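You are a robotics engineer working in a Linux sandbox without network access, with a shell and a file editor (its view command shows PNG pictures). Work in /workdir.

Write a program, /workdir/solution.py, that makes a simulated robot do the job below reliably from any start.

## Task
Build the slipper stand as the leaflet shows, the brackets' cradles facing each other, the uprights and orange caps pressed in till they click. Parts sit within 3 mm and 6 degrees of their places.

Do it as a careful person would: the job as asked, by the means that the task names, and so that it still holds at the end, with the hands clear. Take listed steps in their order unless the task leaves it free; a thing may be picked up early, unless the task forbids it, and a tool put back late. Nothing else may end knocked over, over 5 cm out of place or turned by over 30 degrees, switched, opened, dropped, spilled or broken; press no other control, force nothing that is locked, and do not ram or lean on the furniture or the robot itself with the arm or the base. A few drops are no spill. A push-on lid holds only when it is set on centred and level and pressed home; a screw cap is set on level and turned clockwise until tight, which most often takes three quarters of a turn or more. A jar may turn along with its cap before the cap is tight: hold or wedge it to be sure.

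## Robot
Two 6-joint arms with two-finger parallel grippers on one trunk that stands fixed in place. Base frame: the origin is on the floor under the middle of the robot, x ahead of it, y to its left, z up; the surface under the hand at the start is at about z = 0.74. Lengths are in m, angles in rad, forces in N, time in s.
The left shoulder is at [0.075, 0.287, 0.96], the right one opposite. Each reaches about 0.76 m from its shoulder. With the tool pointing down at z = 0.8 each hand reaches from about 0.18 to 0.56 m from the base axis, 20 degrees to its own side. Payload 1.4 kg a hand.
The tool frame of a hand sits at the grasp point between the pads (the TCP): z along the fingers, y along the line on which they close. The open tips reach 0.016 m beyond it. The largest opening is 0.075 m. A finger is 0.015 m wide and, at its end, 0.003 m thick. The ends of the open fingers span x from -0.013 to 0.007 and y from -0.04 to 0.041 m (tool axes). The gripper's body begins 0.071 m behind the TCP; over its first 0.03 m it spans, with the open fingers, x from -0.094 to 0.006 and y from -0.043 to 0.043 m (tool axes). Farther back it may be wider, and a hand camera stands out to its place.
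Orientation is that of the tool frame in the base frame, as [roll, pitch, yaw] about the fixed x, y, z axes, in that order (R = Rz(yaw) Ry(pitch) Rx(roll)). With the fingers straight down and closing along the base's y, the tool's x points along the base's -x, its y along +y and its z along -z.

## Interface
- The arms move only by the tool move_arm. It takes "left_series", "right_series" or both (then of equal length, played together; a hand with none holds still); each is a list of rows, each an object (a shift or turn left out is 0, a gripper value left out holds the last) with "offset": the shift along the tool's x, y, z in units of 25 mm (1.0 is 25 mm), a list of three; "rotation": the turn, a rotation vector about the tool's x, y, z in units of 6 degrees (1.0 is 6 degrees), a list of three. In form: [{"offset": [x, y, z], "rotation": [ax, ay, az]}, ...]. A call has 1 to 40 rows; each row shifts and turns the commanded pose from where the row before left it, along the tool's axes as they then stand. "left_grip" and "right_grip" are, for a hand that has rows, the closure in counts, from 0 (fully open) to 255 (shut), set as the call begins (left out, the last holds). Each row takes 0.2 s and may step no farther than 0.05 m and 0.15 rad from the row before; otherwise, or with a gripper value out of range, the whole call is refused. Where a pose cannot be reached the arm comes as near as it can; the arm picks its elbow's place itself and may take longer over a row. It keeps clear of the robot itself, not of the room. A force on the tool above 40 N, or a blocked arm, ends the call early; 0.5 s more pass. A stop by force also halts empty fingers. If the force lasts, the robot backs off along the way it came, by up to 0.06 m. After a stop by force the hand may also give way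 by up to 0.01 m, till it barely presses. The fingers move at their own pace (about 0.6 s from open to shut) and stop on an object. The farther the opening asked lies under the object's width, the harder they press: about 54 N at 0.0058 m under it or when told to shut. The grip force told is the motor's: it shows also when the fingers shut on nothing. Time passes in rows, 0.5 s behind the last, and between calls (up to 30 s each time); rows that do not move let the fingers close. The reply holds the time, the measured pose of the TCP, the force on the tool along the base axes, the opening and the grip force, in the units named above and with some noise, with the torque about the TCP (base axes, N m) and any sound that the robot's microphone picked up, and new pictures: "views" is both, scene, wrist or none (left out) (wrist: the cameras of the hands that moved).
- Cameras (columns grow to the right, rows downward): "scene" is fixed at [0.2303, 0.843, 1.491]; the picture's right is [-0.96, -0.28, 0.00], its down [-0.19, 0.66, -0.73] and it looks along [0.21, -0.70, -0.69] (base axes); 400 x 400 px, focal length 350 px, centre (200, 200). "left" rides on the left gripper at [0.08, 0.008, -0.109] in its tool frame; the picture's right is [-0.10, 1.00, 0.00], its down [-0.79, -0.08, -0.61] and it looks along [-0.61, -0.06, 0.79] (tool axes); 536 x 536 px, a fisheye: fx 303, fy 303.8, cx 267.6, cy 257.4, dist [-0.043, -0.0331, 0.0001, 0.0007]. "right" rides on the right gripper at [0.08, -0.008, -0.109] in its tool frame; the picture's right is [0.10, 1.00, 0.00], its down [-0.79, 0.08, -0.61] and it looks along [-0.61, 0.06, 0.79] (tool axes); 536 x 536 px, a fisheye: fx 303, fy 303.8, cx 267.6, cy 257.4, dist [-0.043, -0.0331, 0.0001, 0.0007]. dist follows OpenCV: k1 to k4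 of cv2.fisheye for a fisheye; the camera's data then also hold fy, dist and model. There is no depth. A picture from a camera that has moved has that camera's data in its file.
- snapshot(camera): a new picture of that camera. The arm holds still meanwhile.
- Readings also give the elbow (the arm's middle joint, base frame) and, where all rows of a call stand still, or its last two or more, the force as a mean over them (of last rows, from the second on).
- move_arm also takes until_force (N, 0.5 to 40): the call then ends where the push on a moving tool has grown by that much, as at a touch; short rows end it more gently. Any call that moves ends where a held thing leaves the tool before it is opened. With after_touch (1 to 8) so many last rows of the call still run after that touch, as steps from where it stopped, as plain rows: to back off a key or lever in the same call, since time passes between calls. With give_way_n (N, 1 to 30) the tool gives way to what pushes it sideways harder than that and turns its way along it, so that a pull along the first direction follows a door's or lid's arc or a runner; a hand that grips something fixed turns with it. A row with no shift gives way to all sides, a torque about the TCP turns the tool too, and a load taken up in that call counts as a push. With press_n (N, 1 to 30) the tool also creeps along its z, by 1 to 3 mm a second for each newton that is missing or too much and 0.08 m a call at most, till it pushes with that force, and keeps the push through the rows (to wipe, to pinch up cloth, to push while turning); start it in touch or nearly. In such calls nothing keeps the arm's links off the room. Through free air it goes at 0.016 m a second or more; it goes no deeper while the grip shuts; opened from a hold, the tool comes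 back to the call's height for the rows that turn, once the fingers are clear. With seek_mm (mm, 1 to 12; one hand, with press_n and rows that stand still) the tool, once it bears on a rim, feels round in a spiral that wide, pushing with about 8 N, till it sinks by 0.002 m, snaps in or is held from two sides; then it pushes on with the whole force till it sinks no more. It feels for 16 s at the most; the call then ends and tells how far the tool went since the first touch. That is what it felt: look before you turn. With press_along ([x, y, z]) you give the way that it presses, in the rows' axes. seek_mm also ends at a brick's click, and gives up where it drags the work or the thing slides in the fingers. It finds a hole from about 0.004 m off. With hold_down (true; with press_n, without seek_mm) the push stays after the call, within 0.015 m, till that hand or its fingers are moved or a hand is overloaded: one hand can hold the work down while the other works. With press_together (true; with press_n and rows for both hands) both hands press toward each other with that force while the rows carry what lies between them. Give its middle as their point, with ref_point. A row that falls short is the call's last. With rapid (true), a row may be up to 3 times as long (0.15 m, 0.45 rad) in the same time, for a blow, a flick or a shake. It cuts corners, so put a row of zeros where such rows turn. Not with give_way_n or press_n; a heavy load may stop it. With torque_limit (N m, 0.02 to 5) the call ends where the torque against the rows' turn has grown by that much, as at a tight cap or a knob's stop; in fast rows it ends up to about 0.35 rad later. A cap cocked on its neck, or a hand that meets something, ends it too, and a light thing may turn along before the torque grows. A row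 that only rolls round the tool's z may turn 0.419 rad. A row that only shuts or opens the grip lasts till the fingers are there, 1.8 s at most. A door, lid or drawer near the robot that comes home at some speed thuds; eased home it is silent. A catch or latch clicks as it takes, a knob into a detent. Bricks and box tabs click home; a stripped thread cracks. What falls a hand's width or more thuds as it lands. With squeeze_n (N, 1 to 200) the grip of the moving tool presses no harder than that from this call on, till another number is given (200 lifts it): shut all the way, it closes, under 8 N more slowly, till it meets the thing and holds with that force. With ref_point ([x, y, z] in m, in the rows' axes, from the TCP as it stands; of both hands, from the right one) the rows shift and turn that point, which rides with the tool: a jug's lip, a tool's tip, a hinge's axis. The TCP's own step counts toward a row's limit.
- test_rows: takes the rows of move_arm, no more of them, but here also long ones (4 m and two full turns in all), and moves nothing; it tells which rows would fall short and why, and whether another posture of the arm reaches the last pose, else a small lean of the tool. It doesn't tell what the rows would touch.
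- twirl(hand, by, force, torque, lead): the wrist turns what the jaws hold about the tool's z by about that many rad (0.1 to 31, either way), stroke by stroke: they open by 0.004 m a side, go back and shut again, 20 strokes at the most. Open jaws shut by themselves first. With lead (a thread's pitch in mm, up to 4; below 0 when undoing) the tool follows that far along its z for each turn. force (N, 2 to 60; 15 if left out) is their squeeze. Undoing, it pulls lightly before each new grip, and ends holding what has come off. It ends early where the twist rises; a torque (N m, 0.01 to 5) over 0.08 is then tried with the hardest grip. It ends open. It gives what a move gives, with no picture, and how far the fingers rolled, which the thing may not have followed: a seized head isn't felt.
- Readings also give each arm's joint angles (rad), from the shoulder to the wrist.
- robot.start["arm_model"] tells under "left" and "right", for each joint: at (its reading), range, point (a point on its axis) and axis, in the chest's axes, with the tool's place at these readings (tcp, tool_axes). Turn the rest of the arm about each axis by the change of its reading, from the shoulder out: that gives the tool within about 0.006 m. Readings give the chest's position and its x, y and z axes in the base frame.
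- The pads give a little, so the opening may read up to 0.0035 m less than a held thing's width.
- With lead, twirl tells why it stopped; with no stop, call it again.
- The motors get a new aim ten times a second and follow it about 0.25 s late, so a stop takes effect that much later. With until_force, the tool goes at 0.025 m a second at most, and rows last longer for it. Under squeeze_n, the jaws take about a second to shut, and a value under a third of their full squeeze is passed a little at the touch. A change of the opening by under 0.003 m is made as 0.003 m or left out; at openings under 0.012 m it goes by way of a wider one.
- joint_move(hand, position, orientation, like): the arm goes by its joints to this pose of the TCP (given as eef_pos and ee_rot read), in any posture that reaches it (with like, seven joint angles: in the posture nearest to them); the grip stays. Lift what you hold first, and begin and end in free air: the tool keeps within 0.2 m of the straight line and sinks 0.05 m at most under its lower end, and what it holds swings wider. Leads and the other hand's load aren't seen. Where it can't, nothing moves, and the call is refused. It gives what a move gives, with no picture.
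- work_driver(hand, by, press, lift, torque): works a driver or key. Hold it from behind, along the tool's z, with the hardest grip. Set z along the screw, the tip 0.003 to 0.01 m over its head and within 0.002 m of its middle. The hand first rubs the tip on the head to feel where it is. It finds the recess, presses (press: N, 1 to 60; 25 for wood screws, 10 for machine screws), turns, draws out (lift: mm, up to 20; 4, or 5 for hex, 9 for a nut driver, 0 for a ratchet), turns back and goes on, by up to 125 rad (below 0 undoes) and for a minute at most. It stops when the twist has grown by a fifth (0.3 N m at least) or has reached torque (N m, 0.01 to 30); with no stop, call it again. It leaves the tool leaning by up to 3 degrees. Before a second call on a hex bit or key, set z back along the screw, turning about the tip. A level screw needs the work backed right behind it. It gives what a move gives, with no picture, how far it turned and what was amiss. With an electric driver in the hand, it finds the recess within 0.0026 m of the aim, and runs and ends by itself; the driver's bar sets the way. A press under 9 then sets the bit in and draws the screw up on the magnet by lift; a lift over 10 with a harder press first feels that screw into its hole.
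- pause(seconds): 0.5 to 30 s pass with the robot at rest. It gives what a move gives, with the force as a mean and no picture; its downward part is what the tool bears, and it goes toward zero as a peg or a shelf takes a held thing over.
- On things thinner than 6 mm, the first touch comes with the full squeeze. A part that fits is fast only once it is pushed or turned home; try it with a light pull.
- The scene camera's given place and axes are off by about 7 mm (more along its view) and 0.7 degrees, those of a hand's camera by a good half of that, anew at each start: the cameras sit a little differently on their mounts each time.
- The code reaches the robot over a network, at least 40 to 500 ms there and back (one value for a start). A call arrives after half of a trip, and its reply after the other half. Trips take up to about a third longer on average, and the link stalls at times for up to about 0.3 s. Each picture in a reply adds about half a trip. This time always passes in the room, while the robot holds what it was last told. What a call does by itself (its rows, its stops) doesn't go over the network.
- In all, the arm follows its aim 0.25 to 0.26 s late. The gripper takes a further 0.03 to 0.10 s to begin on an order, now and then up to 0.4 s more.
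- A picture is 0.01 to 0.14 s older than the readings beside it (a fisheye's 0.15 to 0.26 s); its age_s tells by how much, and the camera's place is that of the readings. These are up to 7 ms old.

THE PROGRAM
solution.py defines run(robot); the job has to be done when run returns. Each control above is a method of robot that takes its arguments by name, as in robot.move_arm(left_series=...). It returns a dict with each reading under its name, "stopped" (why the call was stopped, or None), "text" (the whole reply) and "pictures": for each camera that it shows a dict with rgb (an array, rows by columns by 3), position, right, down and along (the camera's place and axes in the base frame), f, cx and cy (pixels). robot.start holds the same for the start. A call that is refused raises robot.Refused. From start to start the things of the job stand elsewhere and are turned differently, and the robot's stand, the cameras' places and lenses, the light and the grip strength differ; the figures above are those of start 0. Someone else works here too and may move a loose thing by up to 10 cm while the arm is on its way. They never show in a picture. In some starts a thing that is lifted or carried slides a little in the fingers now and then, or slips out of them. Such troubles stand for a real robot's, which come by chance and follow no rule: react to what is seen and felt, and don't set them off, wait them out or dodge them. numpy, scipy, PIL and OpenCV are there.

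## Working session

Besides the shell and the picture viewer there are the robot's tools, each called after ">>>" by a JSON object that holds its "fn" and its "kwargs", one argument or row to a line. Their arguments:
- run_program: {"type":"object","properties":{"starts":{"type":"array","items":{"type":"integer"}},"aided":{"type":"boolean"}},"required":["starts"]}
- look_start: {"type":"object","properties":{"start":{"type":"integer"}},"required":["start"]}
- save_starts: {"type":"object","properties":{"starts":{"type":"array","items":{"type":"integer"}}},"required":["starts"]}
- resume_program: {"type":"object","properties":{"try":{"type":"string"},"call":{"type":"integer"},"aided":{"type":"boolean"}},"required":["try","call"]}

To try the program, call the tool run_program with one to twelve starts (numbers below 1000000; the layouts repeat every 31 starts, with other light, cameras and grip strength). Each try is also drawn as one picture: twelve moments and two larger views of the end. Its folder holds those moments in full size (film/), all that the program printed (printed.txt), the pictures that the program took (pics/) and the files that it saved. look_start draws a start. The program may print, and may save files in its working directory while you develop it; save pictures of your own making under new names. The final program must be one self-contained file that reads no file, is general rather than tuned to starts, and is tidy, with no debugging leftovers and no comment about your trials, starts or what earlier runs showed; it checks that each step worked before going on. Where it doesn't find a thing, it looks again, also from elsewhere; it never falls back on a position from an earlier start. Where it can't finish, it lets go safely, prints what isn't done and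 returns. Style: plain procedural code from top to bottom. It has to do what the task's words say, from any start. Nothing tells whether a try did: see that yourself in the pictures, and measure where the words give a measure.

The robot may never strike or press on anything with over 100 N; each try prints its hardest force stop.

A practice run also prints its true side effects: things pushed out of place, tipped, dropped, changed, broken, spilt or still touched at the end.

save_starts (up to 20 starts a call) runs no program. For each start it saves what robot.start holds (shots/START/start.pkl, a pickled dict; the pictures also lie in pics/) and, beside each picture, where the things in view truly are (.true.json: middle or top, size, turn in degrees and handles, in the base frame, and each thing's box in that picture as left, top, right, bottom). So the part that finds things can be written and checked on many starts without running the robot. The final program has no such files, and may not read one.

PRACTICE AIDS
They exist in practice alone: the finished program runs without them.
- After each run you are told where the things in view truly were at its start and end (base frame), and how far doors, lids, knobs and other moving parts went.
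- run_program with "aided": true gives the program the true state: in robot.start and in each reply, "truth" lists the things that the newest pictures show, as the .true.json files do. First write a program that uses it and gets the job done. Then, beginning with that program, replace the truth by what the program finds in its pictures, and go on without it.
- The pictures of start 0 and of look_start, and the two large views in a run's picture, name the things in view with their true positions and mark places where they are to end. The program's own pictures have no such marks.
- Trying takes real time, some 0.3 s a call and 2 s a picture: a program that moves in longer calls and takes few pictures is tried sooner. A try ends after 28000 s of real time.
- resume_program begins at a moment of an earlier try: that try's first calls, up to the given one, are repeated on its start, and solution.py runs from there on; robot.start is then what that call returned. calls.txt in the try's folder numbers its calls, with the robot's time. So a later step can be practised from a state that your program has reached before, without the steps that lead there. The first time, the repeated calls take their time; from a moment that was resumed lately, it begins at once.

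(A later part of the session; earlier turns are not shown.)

View /workdir/runs/026_start1030/film.png

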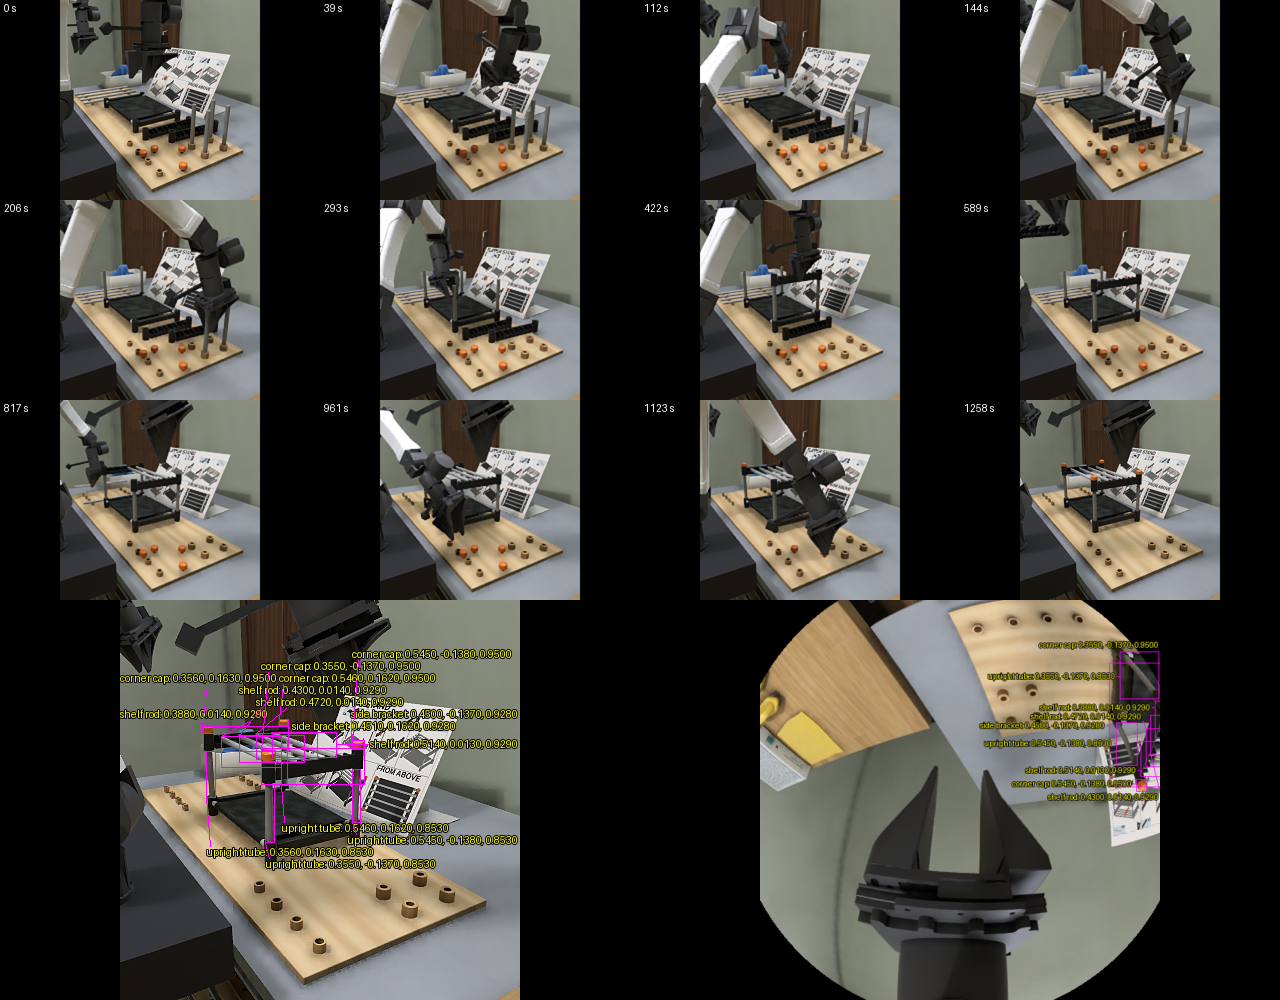

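```bash
cd /workdir; cp -r src src_v13; cat src/1_base.py src/2_shapes.py src/4_arm.py
```

```text
"""Builds the slipper stand in the leaflet's order: uprights, brackets, rods, caps.

Places are given in the frame of the work board: the origin is the middle of its top, x points away
from the robot and z up. Poses are 4 x 4 matrices. Each hand fits the outlines of the known shapes to
its pictures, which tells it where it truly is and where the parts are.
"""
import cv2
import numpy as np
from numpy.linalg import inv, norm
from scipy.linalg import block_diag
from scipy.spatial import ConvexHull, KDTree
from scipy.spatial.transform import Rotation

DEG = np.pi / 180
X, Y, Z = np.eye(3)
ARMS = {}
PARTS = []
RANDOM = np.random.default_rng(0)


# ---------------------------------------------------------------- poses

def pose(place=(0, 0, 0), turn=(0, 0, 0)):
    """Poses from places and rotation vectors."""
    place, turn = np.broadcast_arrays(np.asarray(place, float), np.asarray(turn, float))
    T = np.zeros(place.shape[:-1] + (4, 4))
    T[..., :3, :3] = Rotation.from_rotvec(turn.reshape(-1, 3).copy()).as_matrix().reshape(place.shape + (3,))
    T[..., :3, 3] = place
    T[..., 3, 3] = 1
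    return T


def spin(axis, angle):
    return pose(turn=np.multiply.outer(angle, axis))


def twist(six):
    return pose(six[..., :3], six[..., 3:])


def untwist(T):
    turn = Rotation.from_matrix(T[..., :3, :3].reshape(-1, 3, 3)).as_rotvec()
    return np.concatenate([T[..., :3, 3], turn.reshape(T.shape[:-2] + (3,))], -1)


def carry(T, points):
    return np.asarray(points) @ np.swapaxes(T[..., :3, :3], -1, -2) + T[..., None, :3, 3]


def unit(v):
    return v / (norm(v, axis=-1, keepdims=True) + 1e-12)


def first(row):
    return row[0]


def grid(*ranges):
    return np.stack(np.meshgrid(*ranges, indexing='ij'), -1).reshape(-1, len(ranges))


# ---------------------------------------------------------------- shapes

# What things are made of. The brackets' plastic is LIT where it faces up; UNDER is the underside of a cap.
UNKNOWN, DARK, WOOD, TABLE, METAL, ORANGE, UNDER, PEG, HAND, CLOTH, HOLE, PLASTIC, LIT = range(13)
BLACK = (DARK, HAND, CLOTH, PLASTIC, LIT)
STAND_X, HALF_DEPTH, HALF_WIDTH = 0.03, 0.095, 0.15
SOCKET_TOP, CLOTH_TOP, TABLE_TOP = 0.0465, 0.0363, -0.012
CRADLES = np.array([0.063, 0.021, -0.021, -0.063])
HOLDERS = grid([0.035, 0.115], [-0.345, -0.405])
CUPS = grid([-0.125], [-0.225, -0.285, -0.345, -0.405])
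FORKS = 0.221 + 0.055 * np.arange(4)


def solid(corners, stuff, outlined=True):
    """A convex body: its corners, its face planes and its edges with the two faces that meet there."""
    corners = np.asarray(corners, float)
    hull = ConvexHull(corners)
    planes, face = np.unique(np.round(hull.equations, 6) + 0.0, axis=0, return_inverse=True)
    face = face.ravel()
    edges = [(tri[k - 1], tri[k - 2], face[i], face[beside[k]])
             for i, (tri, beside) in enumerate(zip(hull.simplices, hull.neighbors))
             for k in range(3) if face[i] < face[beside[k]]]
    middle = (corners.min(0) + corners.max(0)) / 2
    return dict(corners=corners, planes=planes, edges=np.array(edges), middle=middle,
                radius=norm(corners - middle, axis=1).max(), stuff=stuff, outlined=outlined)


def box(xs, ys, zs, stuff, outlined=True):
    return solid(grid(xs, ys, zs), stuff, outlined)


def lathe(profile, stuff, at=np.eye(4), sides=16):
    """A body of revolution about z, from (radius, z) pairs."""
    angle = np.arange(sides) * 2 * np.pi / sides
    ring = np.c_[np.cos(angle), np.sin(angle), 0 * angle] * (1 + (np.pi / sides) ** 2 / 6)
    return solid(carry(at, np.vstack([r * ring + z * Z for r, z in profile])), stuff)


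def cylinder(radius, z0, z1, stuff, at=np.eye(4)):
    return lathe([(radius, z0), (radius, z1)], stuff, at)


def hollow(radius, bore, z0, z1, stuff, x, y):
    """An upright sleeve with the mouth of its bore on top."""
    at = pose((x, y, 0))
    return [cylinder(radius, z0, z1, stuff, at), cylinder(bore, z1 - 0.002, z1 + 0.00002, HOLE, at)]


def board_shape():
    """The board, the table, the parts' holders and the leaflet."""
    shape = [box((-0.1695, 0.1695), (-0.44, 0.44), (TABLE_TOP, 0), WOOD),
             box((-0.21, 0.25), (-0.58, 0.54), (-0.04, TABLE_TOP), TABLE, False)]
    for x, y in HOLDERS:
        shape += hollow(0.0116, 0.0062, 0, 0.0195, PEG, x, y)
    for x, y in CUPS:
        shape += hollow(0.0086, 0.0057, 0, 0.011, PEG, x, y)
    shape += [box((x - 0.004, x + 0.004), (y + d - 0.002, y + d + 0.002), (0, 0.018), PEG, False)
              for x, y, d in grid((-0.1, 0.1), FORKS, (-0.0085, 0.0085))]
    shape += [box((x - 0.004, x + 0.004), (y - 0.007, y + 0.007), (0, 0.01), PEG, False)
              for x, y in grid((-0.1, 0.1), FORKS)]
    leaflet = [(x, y, z) for x, z in ((0.21, TABLE_TOP), (0.34, 0.26), (0.45, TABLE_TOP)) for y in (-0.2, 0.3)]
    return shape + [solid(leaflet, UNKNOWN, False)]


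def bottom_shape():
    """The origin lies in the middle, on the board."""
    shape = [box((-HALF_DEPTH, HALF_DEPTH), (-0.12, 0.12), (0.034, CLOTH_TOP), CLOTH, False)]
    for side in (-1, 1):
        along, y = pose((side * HALF_DEPTH, 0, 0.0325), X * np.pi / 2), side * HALF_WIDTH
        shape += [cylinder(0.0059, -0.139, 0.139, METAL, along), cylinder(0.007, -0.12, 0.12, CLOTH, along),
                  box((-0.085, 0.085), (y - 0.0076, y + 0.0076), (0.022, 0.039), DARK)]
        for end in (-1, 1):
            shape += hollow(0.0117, 0.0071, 0, SOCKET_TOP, DARK, end * HALF_DEPTH, y)
    return shape


def bracket_shape():
    """Long along x, the cradles open toward -y, the origin in the middle of the underside."""
    shape = [box((-0.085, 0.085), (0.0039, 0.0088), (0.004, 0.0308), PLASTIC),
             box((-0.084, 0.084), (-0.0124, 0.0088), (0.004, 0.0148), PLASTIC)]
    wall = (0.0065, 0.0148), (0.0065, 0.0289), (0.0079, 0.031), (0.0104, 0.031), (0.0104, 0.0148)
    shape += [solid([(x + side * d, y, z) for d, z in wall for y in (-0.0128, 0.0039)], PLASTIC)
              for x, side in grid(CRADLES, (-1, 1))]
    for end in (-1, 1):
        shape += hollow(0.0117, 0.0072, 0, 0.0403, PLASTIC, end * HALF_DEPTH, 0)
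    return shape


# A finger's cross-sections: z, x from and to, inner and outer face.
FINGER = np.array([(0.0143, -0.0057, 0.0065, 0, 0.0027), (-0.012, -0.0285, 0.0064, 0.0007, 0.0075),
                   (-0.0507, -0.059, 0.0072, 0.0029, 0.0227), (-0.064, -0.067, 0.0072, 0.0029, 0.0229)])
TOE = np.array([0.0055, 0, 0.0143])


def finger_shape(side):
    rings = [[(x1, side * inner, z), (x1, side * outer, z), (x0, side * inner, z), (x0, side * min(outer, 0.006), z)]
             for z, x0, x1, inner, outer in FINGER]
    return [solid(rings[0] + rings[1], HAND), solid(rings[1] + rings[2] + rings[3], HAND)]


BOARD = board_shape()
FINGERS = {side: finger_shape(side) for side in (-1, 1)}
PALM = [box((-0.094, 0.012), (-0.062, 0.062), (-0.3, -0.06), HAND, False)]
SHAPES = {'bottom': bottom_shape(),
          'tube': [cylinder(0.0065, -0.052, 0.075, METAL), cylinder(0.0056, -0.075, -0.051, METAL)],
          'rod': [cylinder(0.0059, -0.153, 0.153, METAL)],
          'bracket': bracket_shape(),
          'cap': [lathe([(0.0117, -0.0047), (0.0117, 0.0052), (0.009, 0.0079), (0.0046, 0.0089)], ORANGE, sides=20),
                  cylinder(0.0053, -0.0142, -0.0042, ORANGE)]}
# The point of a part that goes into its seat first, how deep it goes, and the ways in which the part can rest.
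TIPS = {'tube': -0.075 * Z, 'bracket': 0 * Z, 'rod': -0.153 * Z, 'cap': -0.0147 * Z}
ENDS = {'tube': np.outer((-0.075, 0.02), Z), 'bracket': np.outer((-HALF_DEPTH, HALF_DEPTH), X),
        'rod': np.outer((-0.153, 0.153), Z), 'cap': np.outer((-0.0147, 0.009), Z)}
HALF_LENGTHS = {'tube': 0.075, 'bracket': 0.107, 'rod': 0.153, 'cap': 0.008}
DEPTHS = {'tube': 0.0205, 'bracket': 0.0202, 'rod': 0.0153, 'cap': 0.01}
BRACKET_Z = SOCKET_TOP - DEPTHS['tube'] + 0.15 - DEPTHS['bracket']
RESTS = {kind: [pose(height * Z, axis * angle * DEG) for height, angle in rests] for kind, axis, rests in (
    ('tube', Y, [(0.0065, 90), (0.075, 0)]), ('rod', Y, [(0.006, 90)]),
    ('bracket', X, [(0, 0), (0.0117, -90), (0.0126, 90), (0.0405, 180)]),
    ('cap', Y, [(0.0153, 0), (0.012, 90), (0.0098, 180), (0.0128, 54)]))}


# ---------------------------------------------------------------- arms

JOINTS = [0, 1, 3, 4, 5, 6]
AXES = np.array([Z, Y, Y, Y, X, Z])
UPRIGHT = np.array([0, 0, 0, 0, 0, np.pi / 2, 0])
FRICTION = np.array([9, 26, 19, 23, 18, 13]) / 1000
PLAY = np.array([3.1, 0.5, 0, 0.3, 1.3, 0.7]) / 1000
JERK = np.array([1.5, 2, 2.7, 3, 1.8, 1.8]) / 1000
SUBSETS = grid(*[(0, 1)] * 6)
STIFFNESS = np.array([80, 80, 80, 10, 10, 10])
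BACKLASH = np.array([2, 3, 3, 4, 4, 4]) / 1000
FIRST_DOUBT = np.diag(np.r_[0.018, 0.018, 0.008, 0.01, 0.01, 0.025, 0.015, 0.012, 0.012, 0.045, 0.025, 0.04,
                            0.0025, 0.0025, 0.005, [0.006] * 3, BACKLASH] ** 2)
FULL_OPENING = 0.075


def read_pose(reply, hand):
    return pose(reply[hand + '_eef_pos'], Rotation.from_euler('xyz', reply[hand + '_ee_rot']).as_rotvec())


def new_arm(robot, hand):
    """An arm's state. Its joint angles count from the posture in which it points straight up.

    errors holds how the truth differs from the readings: the base's pose, the joints' zeros, the
    camera's mount and the joints' backlash of the moment."""
    start, model = robot.start, robot.start['arm_model'][hand]
    chest = np.eye(4)
    chest[:3] = np.c_[np.transpose(start['chest axes']), start['chest position']]
    T, points, signs = chest, [], []
    for j, axis in zip(JOINTS, AXES):
        point, way = np.array(model['point'][j]), unit(np.array(model['axis'][j]))
        points.append(carry(T, [point])[0])
        signs.append(np.sign(T[:3, :3] @ way @ axis))
        T = T @ pose(point) @ spin(way, UPRIGHT[j] - model['at'][j]) @ pose(-point)
    points[0][2] = points[1][2]
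    points[4] = points[5] = np.array([points[3][0], points[3][1], points[4][2]])
    links = np.diff(np.vstack([[0, 0, 0], *points, carry(T, [model['tcp']])]), axis=0)
    links[1:, 1] = 0
    tool = read_pose(start, hand)
    arm = dict(robot=robot, hand=hand, links=links, signs=signs, board=np.eye(4), command=tool, held=None, parked=False,
               limits=np.sort((np.array(model['range']) - UPRIGHT[:, None])[JOINTS] * np.c_[signs], axis=1),
               mount=inv(tool) @ new_view(start['pictures'][hand])['camera'], errors=np.zeros(24),
               doubt=FIRST_DOUBT, located=False, lag=np.array([-FRICTION, FRICTION]), sense=np.zeros(6), grip=0,
               mount_checks=0, heard='', failures=[], in_step=True)
    arm['q'] = arm['aim'] = joints(arm, tool)
    take_reply(arm, start)
    return arm


def frames(arm, q):
    """The frames of the six joints and the tool as the readings have them, in the base frame."""
    out = [np.eye(4)]
    for j, axis in enumerate(AXES):
        out.append(out[-1] @ pose(arm['links'][j], q[..., j, None] * axis))
    return out[1:] + [out[-1] @ pose(arm['links'][6])]


def joints(arm, T):
    """The inverse of frames."""
    links = arm['links']
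    wrist = T[..., :3, 3] - T[..., :3, :3] @ links[6] - links[0]
    swing = np.arctan2(wrist[..., 1], wrist[..., 0])
    R = spin(Z, -swing) @ T
    pitch = np.arctan2(R[..., 0, 2], R[..., 2, 2]) % (2 * np.pi)
    out = norm(wrist[..., :2], axis=-1) - links[1, 0] - links[4, 2] * np.sin(pitch)
    up = wrist[..., 2] - links[4, 2] * np.cos(pitch)
    a, b = norm(links[2]), norm(links[3])
    bend = np.arccos(np.clip((out ** 2 + up ** 2 - a * a - b * b) / (2 * a * b), -1, 1))
    shoulder = np.arctan2(out, up) - np.arctan2(b * np.sin(bend), a + b * np.cos(bend))
    elbow = bend - np.arctan2(links[3, 0], links[3, 2])
    return np.stack([swing, shoulder, elbow, pitch - shoulder - elbow, -np.arcsin(np.clip(R[..., 1, 2], -1, 1)),
                     np.arctan2(R[..., 1, 0], R[..., 1, 1])], -1)


def base_of(arm, errors=None):
    """The base frame's true pose on the board."""
    return twist((arm['errors'] if errors is None else errors)[..., :6]) @ inv(arm['board'])


def true_frames(arm, q, errors=None):
    errors = arm['errors'] if errors is None else errors
    return [base_of(arm, errors) @ T for T in frames(arm, q + errors[..., 6:12] + errors[..., 18:])]


def tool_of(arm, q=None):
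    return true_frames(arm, arm['q'] if q is None else q)[6]


def joints_for(arm, T):
    """The readings at which the tool truly has this pose."""
    return joints(arm, inv(base_of(arm)) @ T) - arm['errors'][6:12] - arm['errors'][18:]


def camera_of(arm, q, errors=None):
    errors = arm['errors'] if errors is None else errors
    return true_frames(arm, q, errors)[6] @ arm['mount'] @ twist(errors[..., 12:18])


def jacobian(arm, q, point):
    F = np.array(true_frames(arm, q)[:6])
    axes = np.einsum('jab,jb->ja', F[:, :3, :3], AXES)
    return np.c_[np.cross(axes, point - F[:, :3, 3]), axes].T


def learn(arm, measure, shift, before, after):
    """Takes a measured twist of a pose that depends on the arm's errors into these errors."""
    now = measure(arm['errors'])
    J = untwist(inv(now) @ measure(arm['errors'] + 1e-5 * np.eye(24))).T / 1e-5
    gain = arm['doubt'] @ J.T @ inv(before)
    for _ in range(3):
        arm['errors'] = arm['errors'] + gain @ untwist(inv(measure(arm['errors'])) @ now @ twist(shift))
    arm['doubt'] = arm['doubt'] - gain @ (before - after) @ gain.T


def doubt_of(arm, measure, doubt):
    J = untwist(inv(measure(arm['errors'])) @ measure(arm['errors'] + 1e-5 * np.eye(24))).T / 1e-5
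    return J @ doubt @ J.T


def heard_in(reply):
    return ' '.join(line for line in reply['text'].splitlines() if 'heard' in line)


def read_joints(arm, reply):
    """The motors' angles that agree best with the pose and the joint angles in the reply."""
    told = (np.array(reply[arm['hand'] + '_joint angles']) - UPRIGHT)[JOINTS] * arm['signs']
    q = joints(arm, read_pose(reply, arm['hand']))
    if np.abs(q - told).max() > 0.2:
        return told
    J = jacobian(arm, q, tool_of(arm, q)[:3, 3]) * np.c_[[3, 3, 3, 1, 1, 1]]
    return q + np.linalg.solve(J.T @ J + np.eye(6), told - q)


def take_reply(arm, reply):
    """Notes the readings. The links trail the motors a little, and what was known of the backlash fades on the way."""
    hand, arm['motors'] = arm['hand'], read_joints(arm, reply)
    lag = (arm['aim'] - arm['motors']) * (not reply['stopped'])
    q = arm['motors'] - PLAY * np.tanh(lag / 0.005) - 0.05 * np.clip(lag, -0.15, 0.15)
    kept = np.r_[np.ones(18), np.full(6, np.exp(-norm(q - arm['q']) / 0.4))]
    arm.update(q=q, errors=arm['errors'] * kept, width=reply[hand + '_grip_width'], stopped=reply['stopped'],
               doubt=arm['doubt'] * np.outer(kept, kept) + np.diag(np.pad(BACKLASH, (18, 0)) ** 2 * (1 - kept ** 2)),
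               text=reply['text'], heard=arm['heard'] + heard_in(reply),
               angles=[float(angle) for angle in reply[hand + '_joint angles']])


def resync(arm):
    """Makes the commanded pose a known one again after a call that ended early or fell short.
    Such a call resets the other arm's commanded pose as well."""
    for other in ARMS.values():
        other['in_step'] = other is arm
    T = frames(arm, arm['motors'])[6]
    arm.update(command=T, aim=arm['motors'])
    try:
        take_reply(arm, arm['robot'].joint_move(hand=arm['hand'], position=T[:3, 3].tolist(), like=arm['angles'],
                                                orientation=Rotation.from_matrix(T[:3, :3]).as_euler('xyz').tolist()))
    except arm['robot'].Refused:
        arm['parked'] = False


def send(arm, aims, opening=None):
    """Commands a series of joint angles, one or more rows each, and the fingers' opening."""
    if not arm['in_step']:
        resync(arm)
    hand, series = arm['hand'], [arm['aim']]
    for aim in aims:
        step = untwist(inv(frames(arm, series[-1])[6]) @ frames(arm, aim)[6])
        count = int(max(norm(step[:3]) / 0.045, norm(step[3:]) / 0.14)) + 1
        series += list(np.linspace(series[-1], aim, count + 1)[1:])
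    if opening is not None:
        arm['grip'] = int(round(255 * (1 - np.clip(opening / FULL_OPENING, 0, 1))))
    for k in range(1, len(series), 40):
        poses = frames(arm, np.array(series[k:k + 40]))[6]
        steps = untwist(inv(np.concatenate([[arm['command']], poses[:-1]])) @ poses)
        rows = [{'offset': (s[:3] / 0.025).tolist(), 'rotation': (s[3:] / (6 * DEG)).tolist()} for s in steps]
        try:
            reply = arm['robot'].move_arm(**{hand + '_series': rows, hand + '_grip': arm['grip']})
        except arm['robot'].Refused:
            return False
        arm.update(command=poses[-1], aim=series[k + len(poses) - 1], parked=False)
        take_reply(arm, reply)
        if arm['stopped'] or 'out of reach' in arm['text']:
            resync(arm)
            return False
    return True


def lag_of(arm, sense):
    """How far the command has to lead joints that move in this sense (-1 to 1)."""
    return arm['lag'].mean(0) + sense * (arm['lag'][1] - arm['lag'][0]) / 2


def follow(arm, path, opening=None):
    """Moves through joint angles, leading each joint by its friction, which it learns on the way."""
    aims, last, run = [], arm['q'], np.zeros(6)
    for q in path:
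        arm['sense'] = np.clip(arm['sense'] + (q - last) / 0.003, -1, 1)
        run = np.where(run * (q - last) < 0, 0, run) + q - last
        aims.append(q + lag_of(arm, arm['sense']))
        last = q
    if not send(arm, aims + aims[-1:], opening):
        return False
    lag = arm['aim'] - arm['q']
    if np.abs(lag).max() > 0.13:
        resync(arm)
        return False
    for j in np.flatnonzero((np.abs(run) > 0.02) & (np.abs(lag) < 2 * FRICTION + 0.01)):
        arm['lag'][int(run[j] > 0), j] += 0.5 * (lag[j] - arm['lag'][int(run[j] > 0), j])
    return True


def eased(corners, counts):
    """Rows along a broken line in joint space that start and end gently; counts are the legs' lengths in rows."""
    marks = np.r_[0, np.cumsum(counts) + 1e-6 * np.arange(1, len(counts) + 1)]
    t = np.linspace(0, 1, int(np.ceil(1.3 * marks[-1])) + 2)[1:]
    t = (t - 0.6 * np.sin(2 * np.pi * t) / (2 * np.pi)) * marks[-1]
    return np.array([np.interp(t, marks, column) for column in np.transpose(corners)]).T


def glide(arm, goal, pace=0.012, opening=None):
    """Moves the tool in a straight line, by about pace a row."""
    now = tool_of(arm)
    step = untwist(inv(now) @ goal)
    count = max(norm(step[:3]) / pace, norm(step[3:]) / (4 * pace))
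    return follow(arm, joints_for(arm, now @ twist(eased([np.zeros(6), step], [count]))), opening)


def miss_of(arm, goal, point):
    """How far a point on the tool is from where it would be with the tool at the goal, and the turn that is missing."""
    now = tool_of(arm)
    return np.r_[(carry(goal, [point]) - carry(now, [point]))[0], untwist(goal @ inv(now))[3:]]


def nudge(arm, miss, point, slack):
    """One small correction. Each joint that moves adds a jerk of its own, so only those that pay take part."""
    J = jacobian(arm, arm['q'], carry(tool_of(arm), [point])[0]) / slack[:, None]
    some = J * SUBSETS[:, None]
    damped = np.swapaxes(some, 1, 2) @ some + 40 ** 2 * np.eye(6)
    steps = np.linalg.solve(damped, (miss / slack @ some)[..., None])[..., 0]
    jerks = (JERK * np.where(steps * arm['sense'] < 0, 1.3, 1) * SUBSETS + 0.15 * np.abs(steps)) * norm(J, axis=0)
    step = steps[(((steps @ J.T - miss / slack) ** 2 + 0.5 * jerks ** 2).sum(1)[1:]).argmin() + 1]
    sense, lag = np.sign(step), arm['aim'] - arm['q']
    lead = np.where(sense * lag > 0.75 * sense * lag_of(arm, sense), lag, 0.85 * lag_of(arm, sense))
    arm['sense'] = np.where(sense == 0, arm['sense'], sense)
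    return send(arm, [np.where(sense == 0, arm['aim'], arm['q'] + step + lead)])


def is_pressing(arm):
    """Whether a joint trails its command by more than friction explains."""
    return np.abs(arm['aim'] - arm['q']).max() > 0.085


def settle(arm, goal, point, slack, tries=6):
    """Corrects the tool's pose by the readings till it is within the slack (place of the point, turn)."""
    for _ in range(tries):
        miss = miss_of(arm, goal, point)
        if (np.abs(miss) < slack).all() or is_pressing(arm):
            break
        nudge(arm, miss, point, slack)
```

```bash
cd /workdir; cat src/5_look.py; cat dev/dbg.py dev/log.py dev/y1.py dev/ident.py | head -220
```

```text
# ---------------------------------------------------------------- looking

def scene_picture(reply):
    """The scene camera's view, and its likeness picture without the arms."""
    view = new_view(reply['pictures']['scene'])
    hidden = np.zeros(view['rgb'].shape[:2], np.uint8)
    for arm in ARMS.values():
        F = frames(arm, arm['q'])
        line = [F[1][:3, 3], F[2][:3, 3], F[3][:3, 3], F[4][:3, 3], F[6][:3, 3] - 0.03 * F[6][:3, 2]]
        for point in carry(inv(view['camera']), np.vstack([np.linspace(a, b, 8) for a, b in zip(line, line[1:])])):
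            if point[2] > 0.1:
                radius = int(0.065 * view['focal'][0] / point[2])
                cv2.circle(hidden, project(view, point).astype(int).tolist(), radius, 1, -1)
    return view, likeness(view, hidden > 0)


def find_board(view, image):
    """The board's pose in the base frame, from the scene camera, and how well it agrees with the picture."""
    best = np.array([0.45, 0.06, 0])
    for step, counts, blur in ((0.02, (9, 12, 3), 3), (0.005, (4, 4, 4), 1.5)):
        eye = carry(inv(pose((best[0], best[1], 0.752), Z * best[2])), [view['camera'][:3, 3]])[0]
        ways = unit(grid(np.arange(-0.2, 0.22, 0.018), np.arange(-0.48, 0.5, 0.018), [0]) - eye)
        depth, stuff, _ = cast([(BOARD, np.eye(4)), (SHAPES['bottom'], pose(STAND_X * X))], eye, ways)
        tries = best + grid(*(np.arange(-n, n + 1) for n in counts)) * (step, step, 3 * step)
        boards = pose(tries * (1, 1, 0) + 0.752 * Z, tries * Z)
        pixels = project(view, carry(inv(view['camera']) @ boards, eye + np.minimum(depth, 1.5)[:, None] * ways))
        scores = agreement(cv2.GaussianBlur(image, (0, 0), blur), pixels, stuff)
        best = tries[scores.argmax()]
    return boards[scores.argmax()], scores.max()


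def new_part(kind, T=None):
    """A part has a pose (None while it is lost) or an arm that holds it. What stands on the bottom rides with it.
    A fresh part has been made sure of; a firm one sits in a holder and serves as a landmark."""
    PARTS.append(dict(kind=kind, number=len(PARTS) + 1, pose=T, arm=None, hold=None, taken=None, rides=kind == 'bottom',
                      done=kind == 'bottom', fresh=T is not None, firm=T is not None, clicked=False, doubted=False,
                      seen=(0, 0), last=np.array([0, -0.33, 0]), ghost=None, searches=0, losses=0, presses=0, stops=[]))


def place_of(part):
    return part['pose'] if part['arm'] is None else tool_of(part['arm']) @ part['hold']


def hand_bodies(arm):
    T = tool_of(arm)
    return [(FINGERS[side], T @ pose(Y * side * arm['width'] / 2)) for side in (-1, 1)] + [(PALM, T)]


def known_bodies():
    """The board and the parts by their numbers; lost ones have no shape."""
    return [(BOARD, np.eye(4))] + [([], np.eye(4)) if p['pose'] is None else (SHAPES[p['kind']], place_of(p))
                                   for p in PARTS]


def measure_mount(arm, view):
    """Learns from the outlines of the fingers how the camera sits on the hand."""
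    def mount(errors):
        return twist(errors[..., 12:18])

    view['camera'], doubt = camera_of(arm, arm['q']), doubt_of(arm, mount, arm['doubt'])
    reaches = (20, 14, 10, 6, 4, 3) if doubt[2, 2] > 0.002 ** 2 else (6, 4, 3)
    twists, after, _, found = fit([view], hand_bodies(arm), [0, 1], [([0, 1, 2], view['camera'], doubt)], reaches)
    if found.sum() > 60:
        learn(arm, mount, untwist(inv(twist(twists[0]))), doubt, after)
        arm['mount_checks'] += 1


def rough_match(view, bodies, own, pivot, doubt):
    """The twist of the bodies about a pivot with which the picture's dark and wooden areas agree best."""
    pixels = grid(np.arange(4, 536, 7.), np.arange(4, 536, 7.))
    ways, camera = rays(view, pixels), view['camera']
    hidden = (cast(own, camera[:3, 3], ways @ camera[:3, :3].T)[1] > 0) | ~in_picture(view, pixels)
    hidden = cv2.dilate(hidden.reshape(76, 76).T.astype(np.uint8), np.ones((3, 3), np.uint8))
    image = likeness(view, cv2.resize(hidden, view['rgb'].shape[1::-1], interpolation=cv2.INTER_NEAREST) > 0)
    best, scatter = np.zeros(6), doubt
    for blur in (6, 4, 2.5, 1.5):
        eye, blurred = inv(shifted(pivot, best)) @ camera, cv2.GaussianBlur(image, (0, 0), blur)
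        ways = rays(view, RANDOM.uniform(0, 536, (2500, 2))) @ eye[:3, :3].T
        depth, stuff, _ = cast(bodies, eye[:3, 3], ways)
        points, stuff = carry(inv(pivot), eye[:3, 3] + depth[:, None] * ways)[stuff > 0], stuff[stuff > 0]
        for _ in range(3):
            tries = RANDOM.multivariate_normal(best, scatter, 120)
            scores = agreement(blurred, project(view, carry(inv(camera) @ pivot @ twist(tries), points)), stuff)
            elite = tries[np.argsort(scores - 0.001 * (tries @ inv(doubt) * tries).sum(1))[-20:]]
            best, scatter = elite.mean(0), 0.3 * scatter + 1.1 * np.cov(elite.T)
    return best


def leeway(part):
    """The pivot and the covariance of the small moves that a part may have made. A held one may sag."""
    if part['arm'] is not None:
        tool = tool_of(part['arm'])
        lever, down = norm((place_of(part) - tool)[:2, 3]), tool[2, :3] * (1, 0, 1)
        doubt = spread((0.5, 0.8, 0.5), (0.6, 0.25 + 12 * lever + (part['kind'] == 'bracket'), 0.6))
        return tool, doubt + np.pad(np.outer(down, down), (0, 3)) * 0.0015 ** 2
    T = part['pose']
    if part['kind'] == 'bottom':
        return T, spread((0.5, 0.5, 0.01), (0.003, 0.003, 0.15))
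    if part['kind'] == 'tube' and T[2, 2] > 0.9:
        return pose(T[:3, 3] - 0.065 * T[:3, 2]), spread((0.6, 0.6, 0.6 if part['firm'] else 3), (0.7, 0.7, 0.01))
    if part['kind'] == 'rod' and (part['rides'] or part['firm']):
        return pose(T[:3, 3]), spread((1, 1, 0.3), (0.1, 0.1, 0.3))
    if part['kind'] == 'bracket' and part['rides']:
        return T, spread((0.7, 0.7, 3), (0.5, 1.5, 0.3))
    return pose(T[:3, 3]), spread(1.5, 1) if part['rides'] else spread((3, 3, 0.5), (0.5, 0.5, 2))


def tried(part, T, pivot, doubt, views, reaches):
    """Fits a part to the views from a pose. Returns a score, the pose, and the outline points expected and found."""
    bodies, number = known_bodies(), part['number']
    bodies[number] = SHAPES[part['kind']], T
    twists, _, count, found = fit(views, bodies, [number], [([number], pivot, doubt)], reaches)
    T = shifted(pivot, twists[0]) @ T
    corners = carry(T, np.vstack([s['corners'] for s in SHAPES[part['kind']]]))
    sunk = -clearance(np.pad(corners, ((0, 0), (0, 1)))[None], [(BOARD[:1] + ROOM[:1], np.eye(4))])[0][0]
    return found[number] - (0.55 + 100 * max(sunk - 0.002, 0)) * count[number], T, (count[number], found[number])


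def is_missing(part):
    count, found = part['seen']
    return count > 12 and found < 0.5 * count


def stand_seen():
    """How many outline points of the stand, as far as it is built, were last expected and found."""
    return np.sum([p['seen'] for p in PARTS if p['rides'] and p['firm']], 0)


def locate(arm, view, watched=()):
    """Finds where the camera truly is, and with it the stand, the watched parts and what the hand holds.

    Till the picture agrees well with what is known, it searches ever wider."""
    def camera(errors):
        return camera_of(arm, arm['q'], errors)

    if arm['held'] is not None:
        arm['held']['hold'] = arm['held']['taken']
    view['camera'], view['hand'], bodies = camera(arm['errors']), hand_bodies(arm), known_bodies()
    world = [0] + [p['number'] for p in PARTS if p['arm'] is None]
    known = [0] + [p['number'] for p in PARTS if p['firm']]
    watched = [p for p in PARTS if p['arm'] is arm or any(p is w for w in watched) and p['pose'] is not None]
    groups = [([p['number'] for p in PARTS if p['rides']], *leeway(PARTS[0]))]
    groups += [([p['number']], *leeway(p)) for p in watched]
    use = sorted(set(known + [p['number'] for p in watched]))
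    new, best = not arm['located'], (0,)
    for scale, enough in ((1, 0.9), (3, 0.78), (4, 0.72), (5, 0.7), (10, 0))[2 * new:]:
        widened = arm['doubt'] + (scale - 1) ** 2 / 250 * FIRST_DOUBT * (np.arange(24) < 12)
        doubt, rough = doubt_of(arm, camera, widened), np.zeros(6)
        if scale > 3:
            own = [b for k, b in enumerate(bodies) if k not in world] + view['hand']
            rough = rough_match(view, [bodies[k] for k in world], own, view['camera'], doubt)
        turn = shifted(view['camera'], rough)
        moved = [(s, turn @ T if k in world else T) for k, (s, T) in enumerate(bodies)]
        pivots = [(members, turn @ pivot if members[0] in world else pivot, c * (scale ** 2 if members[0] == 1 else 1))
                  for members, pivot, c in groups]
        twists, after, count, found = fit([view], moved, use, [(world, view['camera'], doubt)] + pivots,
                                          (16, 12, 9, 7, 5, 3, 2.5)[0 if scale in (3, 5) else 3:])
        share = found[known].sum() / max(count[known].sum(), 80)
        if share > best[0] + 0.01 * scale:
            best = share, widened, twist(twists[0]) @ twist(rough), doubt, after, twists[1:], count, found
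        if best[0] > enough:
            break
    if best[0] < (0.68 if new else 0.55):
        return False
    _, arm['doubt'], move, doubt, after, twists, count, found = best
    learn(arm, camera, untwist(inv(move)), doubt, after)
    view['camera'], view['hand'], arm['located'] = camera(arm['errors']), hand_bodies(arm), True
    for (members, pivot, _), six in list(zip(groups, twists))[::-1]:
        for part in (PARTS[k - 1] for k in members):
            part['seen'] = count[part['number']], found[part['number']]
            if found[members].sum() > 0.45 * count[members].sum():
                key, move = ('pose', shifted(pivot, six)) if part['arm'] is None else ('hold', twist(six))
                part[key] = move @ part[key]
    return True


def follow_slip(part, view):
    """A held part that isn't seen well where it was taken may have slid or swung in the fingers."""
    count, found = part['seen']
    if found < 0.75 * count:
        tool, doubt = leeway(part)
        doubt, T = 4 * doubt + spread((1.5, 0.1, 1.5), (0.5, 2, 0.5)), tool @ part['taken']
        score, T, seen = max((tried(part, pose(-drop * Z) @ T, tool, doubt, [view], reaches) for drop in (0, 0.005)
                              for reaches in ((10, 7, 5, 3, 2.5), (24, 17, 12, 8, 5, 3, 2.5))), key=first)
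        if score > max(found - 0.45 * count + 2, 0.1 * seen[0]):
            part.update(hold=inv(tool) @ T, taken=inv(tool) @ T, seen=seen)


def follow_stand(arm, view, watched):
    """A stand that isn't seen where it was may have been pushed; says whether the view found it elsewhere."""
    riders, bodies, start = [p for p in PARTS if p['rides']], known_bodies(), PARTS[0]['pose']
    numbers, places = [p['number'] for p in riders], [p['pose'] for p in riders]
    own = view['hand'] + [bodies[p['number']] for p in PARTS if p['arm'] is arm]
    ground = [box((-0.17, 0.17), (-0.23, 0.23), (TABLE_TOP, 0), WOOD)]
    for distance in (15, 30, 50, 50):
        doubt = spread((distance, distance, 0.01), (0.003, 0.003, distance / 5))
        rough = shifted(start, rough_match(view, [bodies[k] for k in numbers] + [(ground, start)], own, start, doubt))
        moved = [(s, rough @ T if k in numbers else T) for k, (s, T) in enumerate(bodies)]
        twists, _, count, found = fit([view], moved, numbers, [(numbers, rough @ start, doubt / 25)],
                                      (16, 12, 9, 7, 5, 3))
        if found.sum() > max(0.55 * count.sum(), 30):
            for part, T in zip(riders, places):
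                part['pose'] = shifted(rough @ start, twists[0]) @ rough @ T
            if locate(arm, view, watched) and stand_seen()[1] > max(0.68 * stand_seen()[0], 40):
                return True
    for part, T in zip(riders, places):
        part['pose'] = T
    return False


def look(arm, *watched):
    view = new_view(arm['robot'].snapshot(camera=arm['hand'])['pictures'][arm['hand']])
    arm['doubt'] = arm['doubt'] + np.diag(np.pad(BACKLASH, (18, 0)) ** 2 / 4)
    if arm['held'] is None and arm['mount_checks'] < 3 and arm['width'] < 0.04:
        measure_mount(arm, view)
    view['sure'] = locate(arm, view, watched)
    view['stand'] = view['sure'] and stand_seen()[1] > 0.5 * (stand_seen()[0] - 20)
    if arm['located'] and not view['stand'] and follow_stand(arm, view, watched):
        view.update(sure=True, stand=True)
    if view['sure'] and arm['held'] is not None:
        follow_slip(arm['held'], view)
    return view


# ================================================================ DEV ONLY
import copy, pickle, time, functools, traceback
np.set_printoptions(precision=1, suppress=True, linewidth=220)
DBG = dict(n=0, t=0.0, looks=[], calls=[], checks={})
def six(T): return untwist(T) * np.r_[[1000] * 3, [1 / DEG] * 3]
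def mm(v): return np.asarray(v) * np.r_[[1000] * 3, [1 / DEG] * 3][:len(v)]
LOG = []
def say(*a): LOG.append(' '.join(['[%d %.0fs]' % (DBG['n'], DBG['t'])] + [str(x) for x in a]))
def snapshot_state():
    robots = {h: a.pop('robot') for h, a in ARMS.items()}
    extra = {k: globals()[k] for k in ('SEATS', 'VIEWS', 'HOME') if k in globals() and k != 'VIEWS'}
    s = pickle.dumps((ARMS, PARTS, extra))
    for h, r in robots.items(): ARMS[h]['robot'] = r
    return s
def restore_state(s, robot):
    a, p, extra = pickle.loads(s)
    ARMS.clear(); ARMS.update(a); PARTS[:] = p
    for k, v in extra.items():
        g = globals()[k]; g.clear(); (g.update if isinstance(g, dict) else g.extend)(v)
    for arm in ARMS.values(): arm['robot'] = robot
def checkpoint(name):
    DBG['checks'][name] = (DBG['n'], snapshot_state()); say('CHECKPOINT', name)
class Proxy:
    def __init__(s, r): s.r = r; s.start = r.start; s.Refused = r.Refused
    def __getattr__(s, name):
        def call(**k):
            rep = getattr(s.r, name)(**k); DBG['n'] += 1; DBG['t'] = rep.get('time_s', DBG['t'])
            DBG['calls'].append((DBG['n'], name, {a: b for a, b in rep.items() if a not in ('pictures',)},
                                 {h: (a['aim'].copy(), a['sense'].copy()) for h, a in ARMS.items()}))
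            if 'truth' in rep: DBG['truth'] = rep['truth']
            tail = [l for l in rep['text'].split('\n') if l and not l.startswith(('left_', 'right_', 'time_s', 'chest', 'left joints', 'right joints', 'stops so far'))]
            if name != 'snapshot' and tail: say('TEXT', name, ' / '.join(tail)[:300])
            return rep
        return call
def wrap(name):
    def deco(f):
        old = globals()[name]; globals()[name] = functools.partial(f, old); return f
    return deco
@wrap('locate')
def _locate(old, arm, view, watched=()):
    DBG['looks'].append((DBG['n'], arm['hand'], snapshot_state(), [p['number'] for p in watched]))
    ps = [PARTS[0]] + [p for p in PARTS[1:] if p['pose'] is not None and (p['arm'] is arm or any(p is w for w in watched))]
    was = [(p['pose'] if p['arm'] is None else p['hold']).copy() for p in ps]
    before = tool_of(arm); ok = old(arm, view, watched)
    def diff(a, b): return mm(np.r_[b[:3, 3] - a[:3, 3], untwist(b @ inv(a))[3:]])
    say('look', arm['hand'], ok, '%.2f' % view['share'], 'jump', -mm(miss_of(arm, before, np.zeros(3)))[:3], 'stand', diff(was[0], ps[0]['pose'])[[0, 1, 5]],
        *['| %s%d %d/%d %s' % (p['kind'], p['number'], p['seen'][1], p['seen'][0], diff(w, p['pose'] if p['arm'] is None else p['hold'])) for p, w in zip(ps[1:], was[1:])])
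    return ok
def dump():
    pickle.dump(DBG, open('dbg.pkl', 'wb')); open('log.txt', 'w').write('\n'.join(LOG) + '\n')
def truth_of(name):
    b = DBG.get('board')
    return [(mm(np.array(t['centre']) - b), t['yaw'], t['tilt']) for t in DBG.get('truth', []) if name in t['name']]
def true_offset(part):
    """estimated minus true centre, mm"""
    if 'board' not in DBG or part['pose'] is None: return ''
    kind = part['kind']; c = carry(place_of(part), [{'bracket': (0, -0.0006, 0.02025), 'cap': (0, 0, -0.00375), 'bottom': (0, 0, 0.023)}.get(kind, (0, 0, 0))])[0]
    L = [t for t in DBG.get('truth', []) if kind in t['name']]
    if not L: return '(unseen)'
    t = min(L, key=lambda t: norm(np.array(t['centre']) - DBG['board'] - c))
    return 'ERR%s@%s y%s t%s' % (mm(c + DBG['board'] - t['centre']), mm(np.array(t['centre']) - DBG['board']).round().astype(int), t['yaw'], t['tilt'])
def name(p): return '%s%d' % (p['kind'], p['number'])
@wrap('look')
def _look(old, arm, *watched):
    v = old(arm, *watched)
    ps = [p for p in PARTS if p['arm'] is arm or any(p is w for w in watched)]
    if ps and 'board' in DBG: say('   truth', *[name(p) + ' ' + true_offset(p) for p in ps], '| stand', true_offset(PARTS[0])[:19])
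    return v
@wrap('settle')
def _settle(old, arm, goal, point, slack, *k):
    n = DBG['n']; m = mm(miss_of(arm, goal, point)); r = old(arm, goal, point, slack, *k)
    say('  settle', m, '->', mm(miss_of(arm, goal, point)), 'n', DBG['n'] - n, r); return r
@wrap('lower')
def _lower(old, arm, goal, tip, slack, depth):
    DBG['trace'] = (goal, tip, []); r = old(arm, goal, tip, slack, depth)
    say('  lower', ' '.join(DBG.pop('trace')[2]), 'end', mm(miss_of(arm, goal, tip)), 'F', arm['force']); return r
@wrap('nudge')
def _nudge(old, arm, miss, point, slack):
    r = old(arm, miss, point, slack)
    if 'trace' in DBG: DBG['trace'][2].append('(%.1f %.1f %.1f)' % tuple(mm(miss_of(arm, *DBG['trace'][:2]))[:3]))
    return r
@wrap('push')
def _push(old, arm, force, point):
    T = tool_of(arm); r = old(arm, force, point); say('  push', str(force) + '!' * (not r), 'moved', -mm(miss_of(arm, T, point)), 'F', arm['force'], 'w', arm['width']); return r
@wrap('travel')
def _travel(old, arm, goal, opening=None):
    t = DBG['t']; r = old(arm, goal, opening)
    say('  travel', arm['hand'], r, '%.0fs' % (DBG['t'] - t), 'miss', mm(miss_of(arm, goal, np.zeros(3)))[:3], 'q', (arm['q'] / DEG).round().astype(int), 'w', arm['width']); return r
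@wrap('best_move')
def _best_move(old, parts, goal):
    t = time.process_time(); m = old(parts, goal)
    say('PLAN', name(m['part']), m['arm']['hand'], 'cost %.1f' % m['cost'], 'grasp', six(m['grasp']).round().astype(int), 'to', six(seat_pose(m['seat'])).round().astype(int), 'final' * m['seat']['final'], 'cpu %.0f' % (time.process_time() - t))
    return m
@wrap('make_move')
def _make_move(old, move):
    checkpoint('move%d' % len(DBG['checks'])); old(move); say('MOVED', name(move['part']), 'clicked' * move['part']['clicked'], 'fresh' * move['part']['fresh']); dump()
    late()
for _f in ('pick', 'put', 'press', 'search', 'press_home'):
    def _g(old, *a, _f=_f, **k):
        r = old(*a, **k); say(_f.upper(), r, *(['w', a[0]['width']] if _f == 'pick' else [])); return r
    wrap(_f)(_g)
@wrap('lose')
def _lose(old, part):
    old(part); say('LOST', name(part))
@wrap('pick_out')
def _pick_out(old, views):
    lost = [p for p in PARTS if p['pose'] is None]; t = time.process_time(); old(views)
    say('PICK_OUT', len(views), 'cpu %.0f' % (time.process_time() - t), *['%s %s;' % (name(p), None if p['pose'] is None else six_(p['pose'])) for p in lost])
@wrap('inspect')
def _inspect(old, part):
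    old(part); say('INSPECT', name(part), str(DEBUG[-1][:3]).replace('np.float64', ''), true_offset(part))
def begin(robot):
    robot = Proxy(robot)
    if 'STATE' in globals(): restore_state(STATE, robot); return robot
    if 'truth' in robot.start:
        DBG['truth'] = robot.start['truth']
        rod = min((t for t in DBG['truth'] if 'rod' in t['name']), key=lambda t: t['centre'][1])
        DBG['board'] = np.array(rod['centre']) - (0, 0.221, 0.016)
    get_bearings(robot)
    return robot
@wrap('survey')
def _survey(old, kind):
    DBG['sv'] = []; r = old(kind); say('SURVEY', kind, r, *DBG.pop('sv')); return r
@wrap('tried')
def _tried(old, part, *a):
    r = old(part, *a)
    if 'sv' in DBG: DBG['sv'].append('%s %d/%d' % (name(part), r[2][1], r[2][0]))
    return r
@wrap('feel')
def _feel(old, part, view, rise):
    T = place_of(part); old(part, view, rise); say('  feel', mm(place_of(part)[:3, 3] - T[:3, 3]), true_offset(part))
@wrap('lay_down')
def _lay_down(old, arm, seat):
    old(arm, seat); p = arm['held']; say('  laid', mm(miss_of(arm, seat_pose(seat) @ inv(p['hold']), carry(p['hold'], [TIPS['rod']])[0])), 'F', arm['force'])
def late():
    if DBG['t'] > DBG.get('limit', 9999): raise Exception('too long')
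@wrap('view_of')
def _view_of(old, *a):
    late(); return old(*a)
@wrap('resync')
def _resync(old, arm):
    say('RESYNC', arm['hand'], ((arm['aim'] - arm['q']) * 1000).round()); old(arm)
@wrap('best_shove')
def _best_shove(old, part):
    r = old(part); say('SHOVE', name(part), r[1]['hand'], 'cost %.1f' % r[0], six(r[2]).round(), mm(r[3])); return r
@wrap('take_reply')
def _take_reply(old, arm, reply):
    old(arm, reply); arm['force'] = np.array(reply[arm['hand'] + '_ft_force'])
LIMITS = dict(tube=700, bracket=600, rod=600, cap=800)
@wrap('fit_all')
def _fit_all(old, kind):
    checkpoint(kind + ('' if kind not in DBG['checks'] else '_again')); DBG['limit'] = (DBG['t'] or 0) + LIMITS[kind]; DBG['kind'] = kind
    return old(kind)
@wrap('get_bearings')
def _get_bearings(old, robot):
    if 'STATE' in globals(): DBG['t'] = robot.start.get('time_s', 0); return restore_state(STATE, robot)
    if 'truth' in robot.start:
        DBG['truth'] = robot.start['truth']
        rod = min((t for t in DBG['truth'] if 'rod' in t['name']), key=lambda t: t['centre'][1])
        DBG['board'] = np.array(rod['centre']) - (0, 0.221, 0.016)
    old(robot)
@wrap('run')
def _run(old, robot):
    try: old(Proxy(robot))
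    except Exception as e: say(traceback.format_exc() if str(e) != 'too long' else 'TOO LONG'); print(traceback.format_exc()[-300:] if str(e) != 'too long' else 'too long at ' + DBG['kind'])
    dump()
_final = run
def run(robot): return _final(robot)


DEBUG = []
def six_(T): return np.r_[T[:3, 3] * 1000, T[:3, 2] * 10, T[:3, 1] * 10].round().astype(int).tolist()
_identify0, _tried0, _seen0 = identify, tried, []
def tried(part, T, pivot, doubt, views, reaches):
    r = _tried0(part, T, pivot, doubt, views, reaches)
    if reaches == (4, 3, 2.5): _seen0.append((six_(r[1]), round(float(r[0]), 1)))
    return r
def identify(part, line, views):
    _seen0.clear(); r = _identify0(part, line, views)
    DEBUG.append(sorted(_seen0, key=lambda r: -r[1]) or [(six_(line), 0)])
    return r
```

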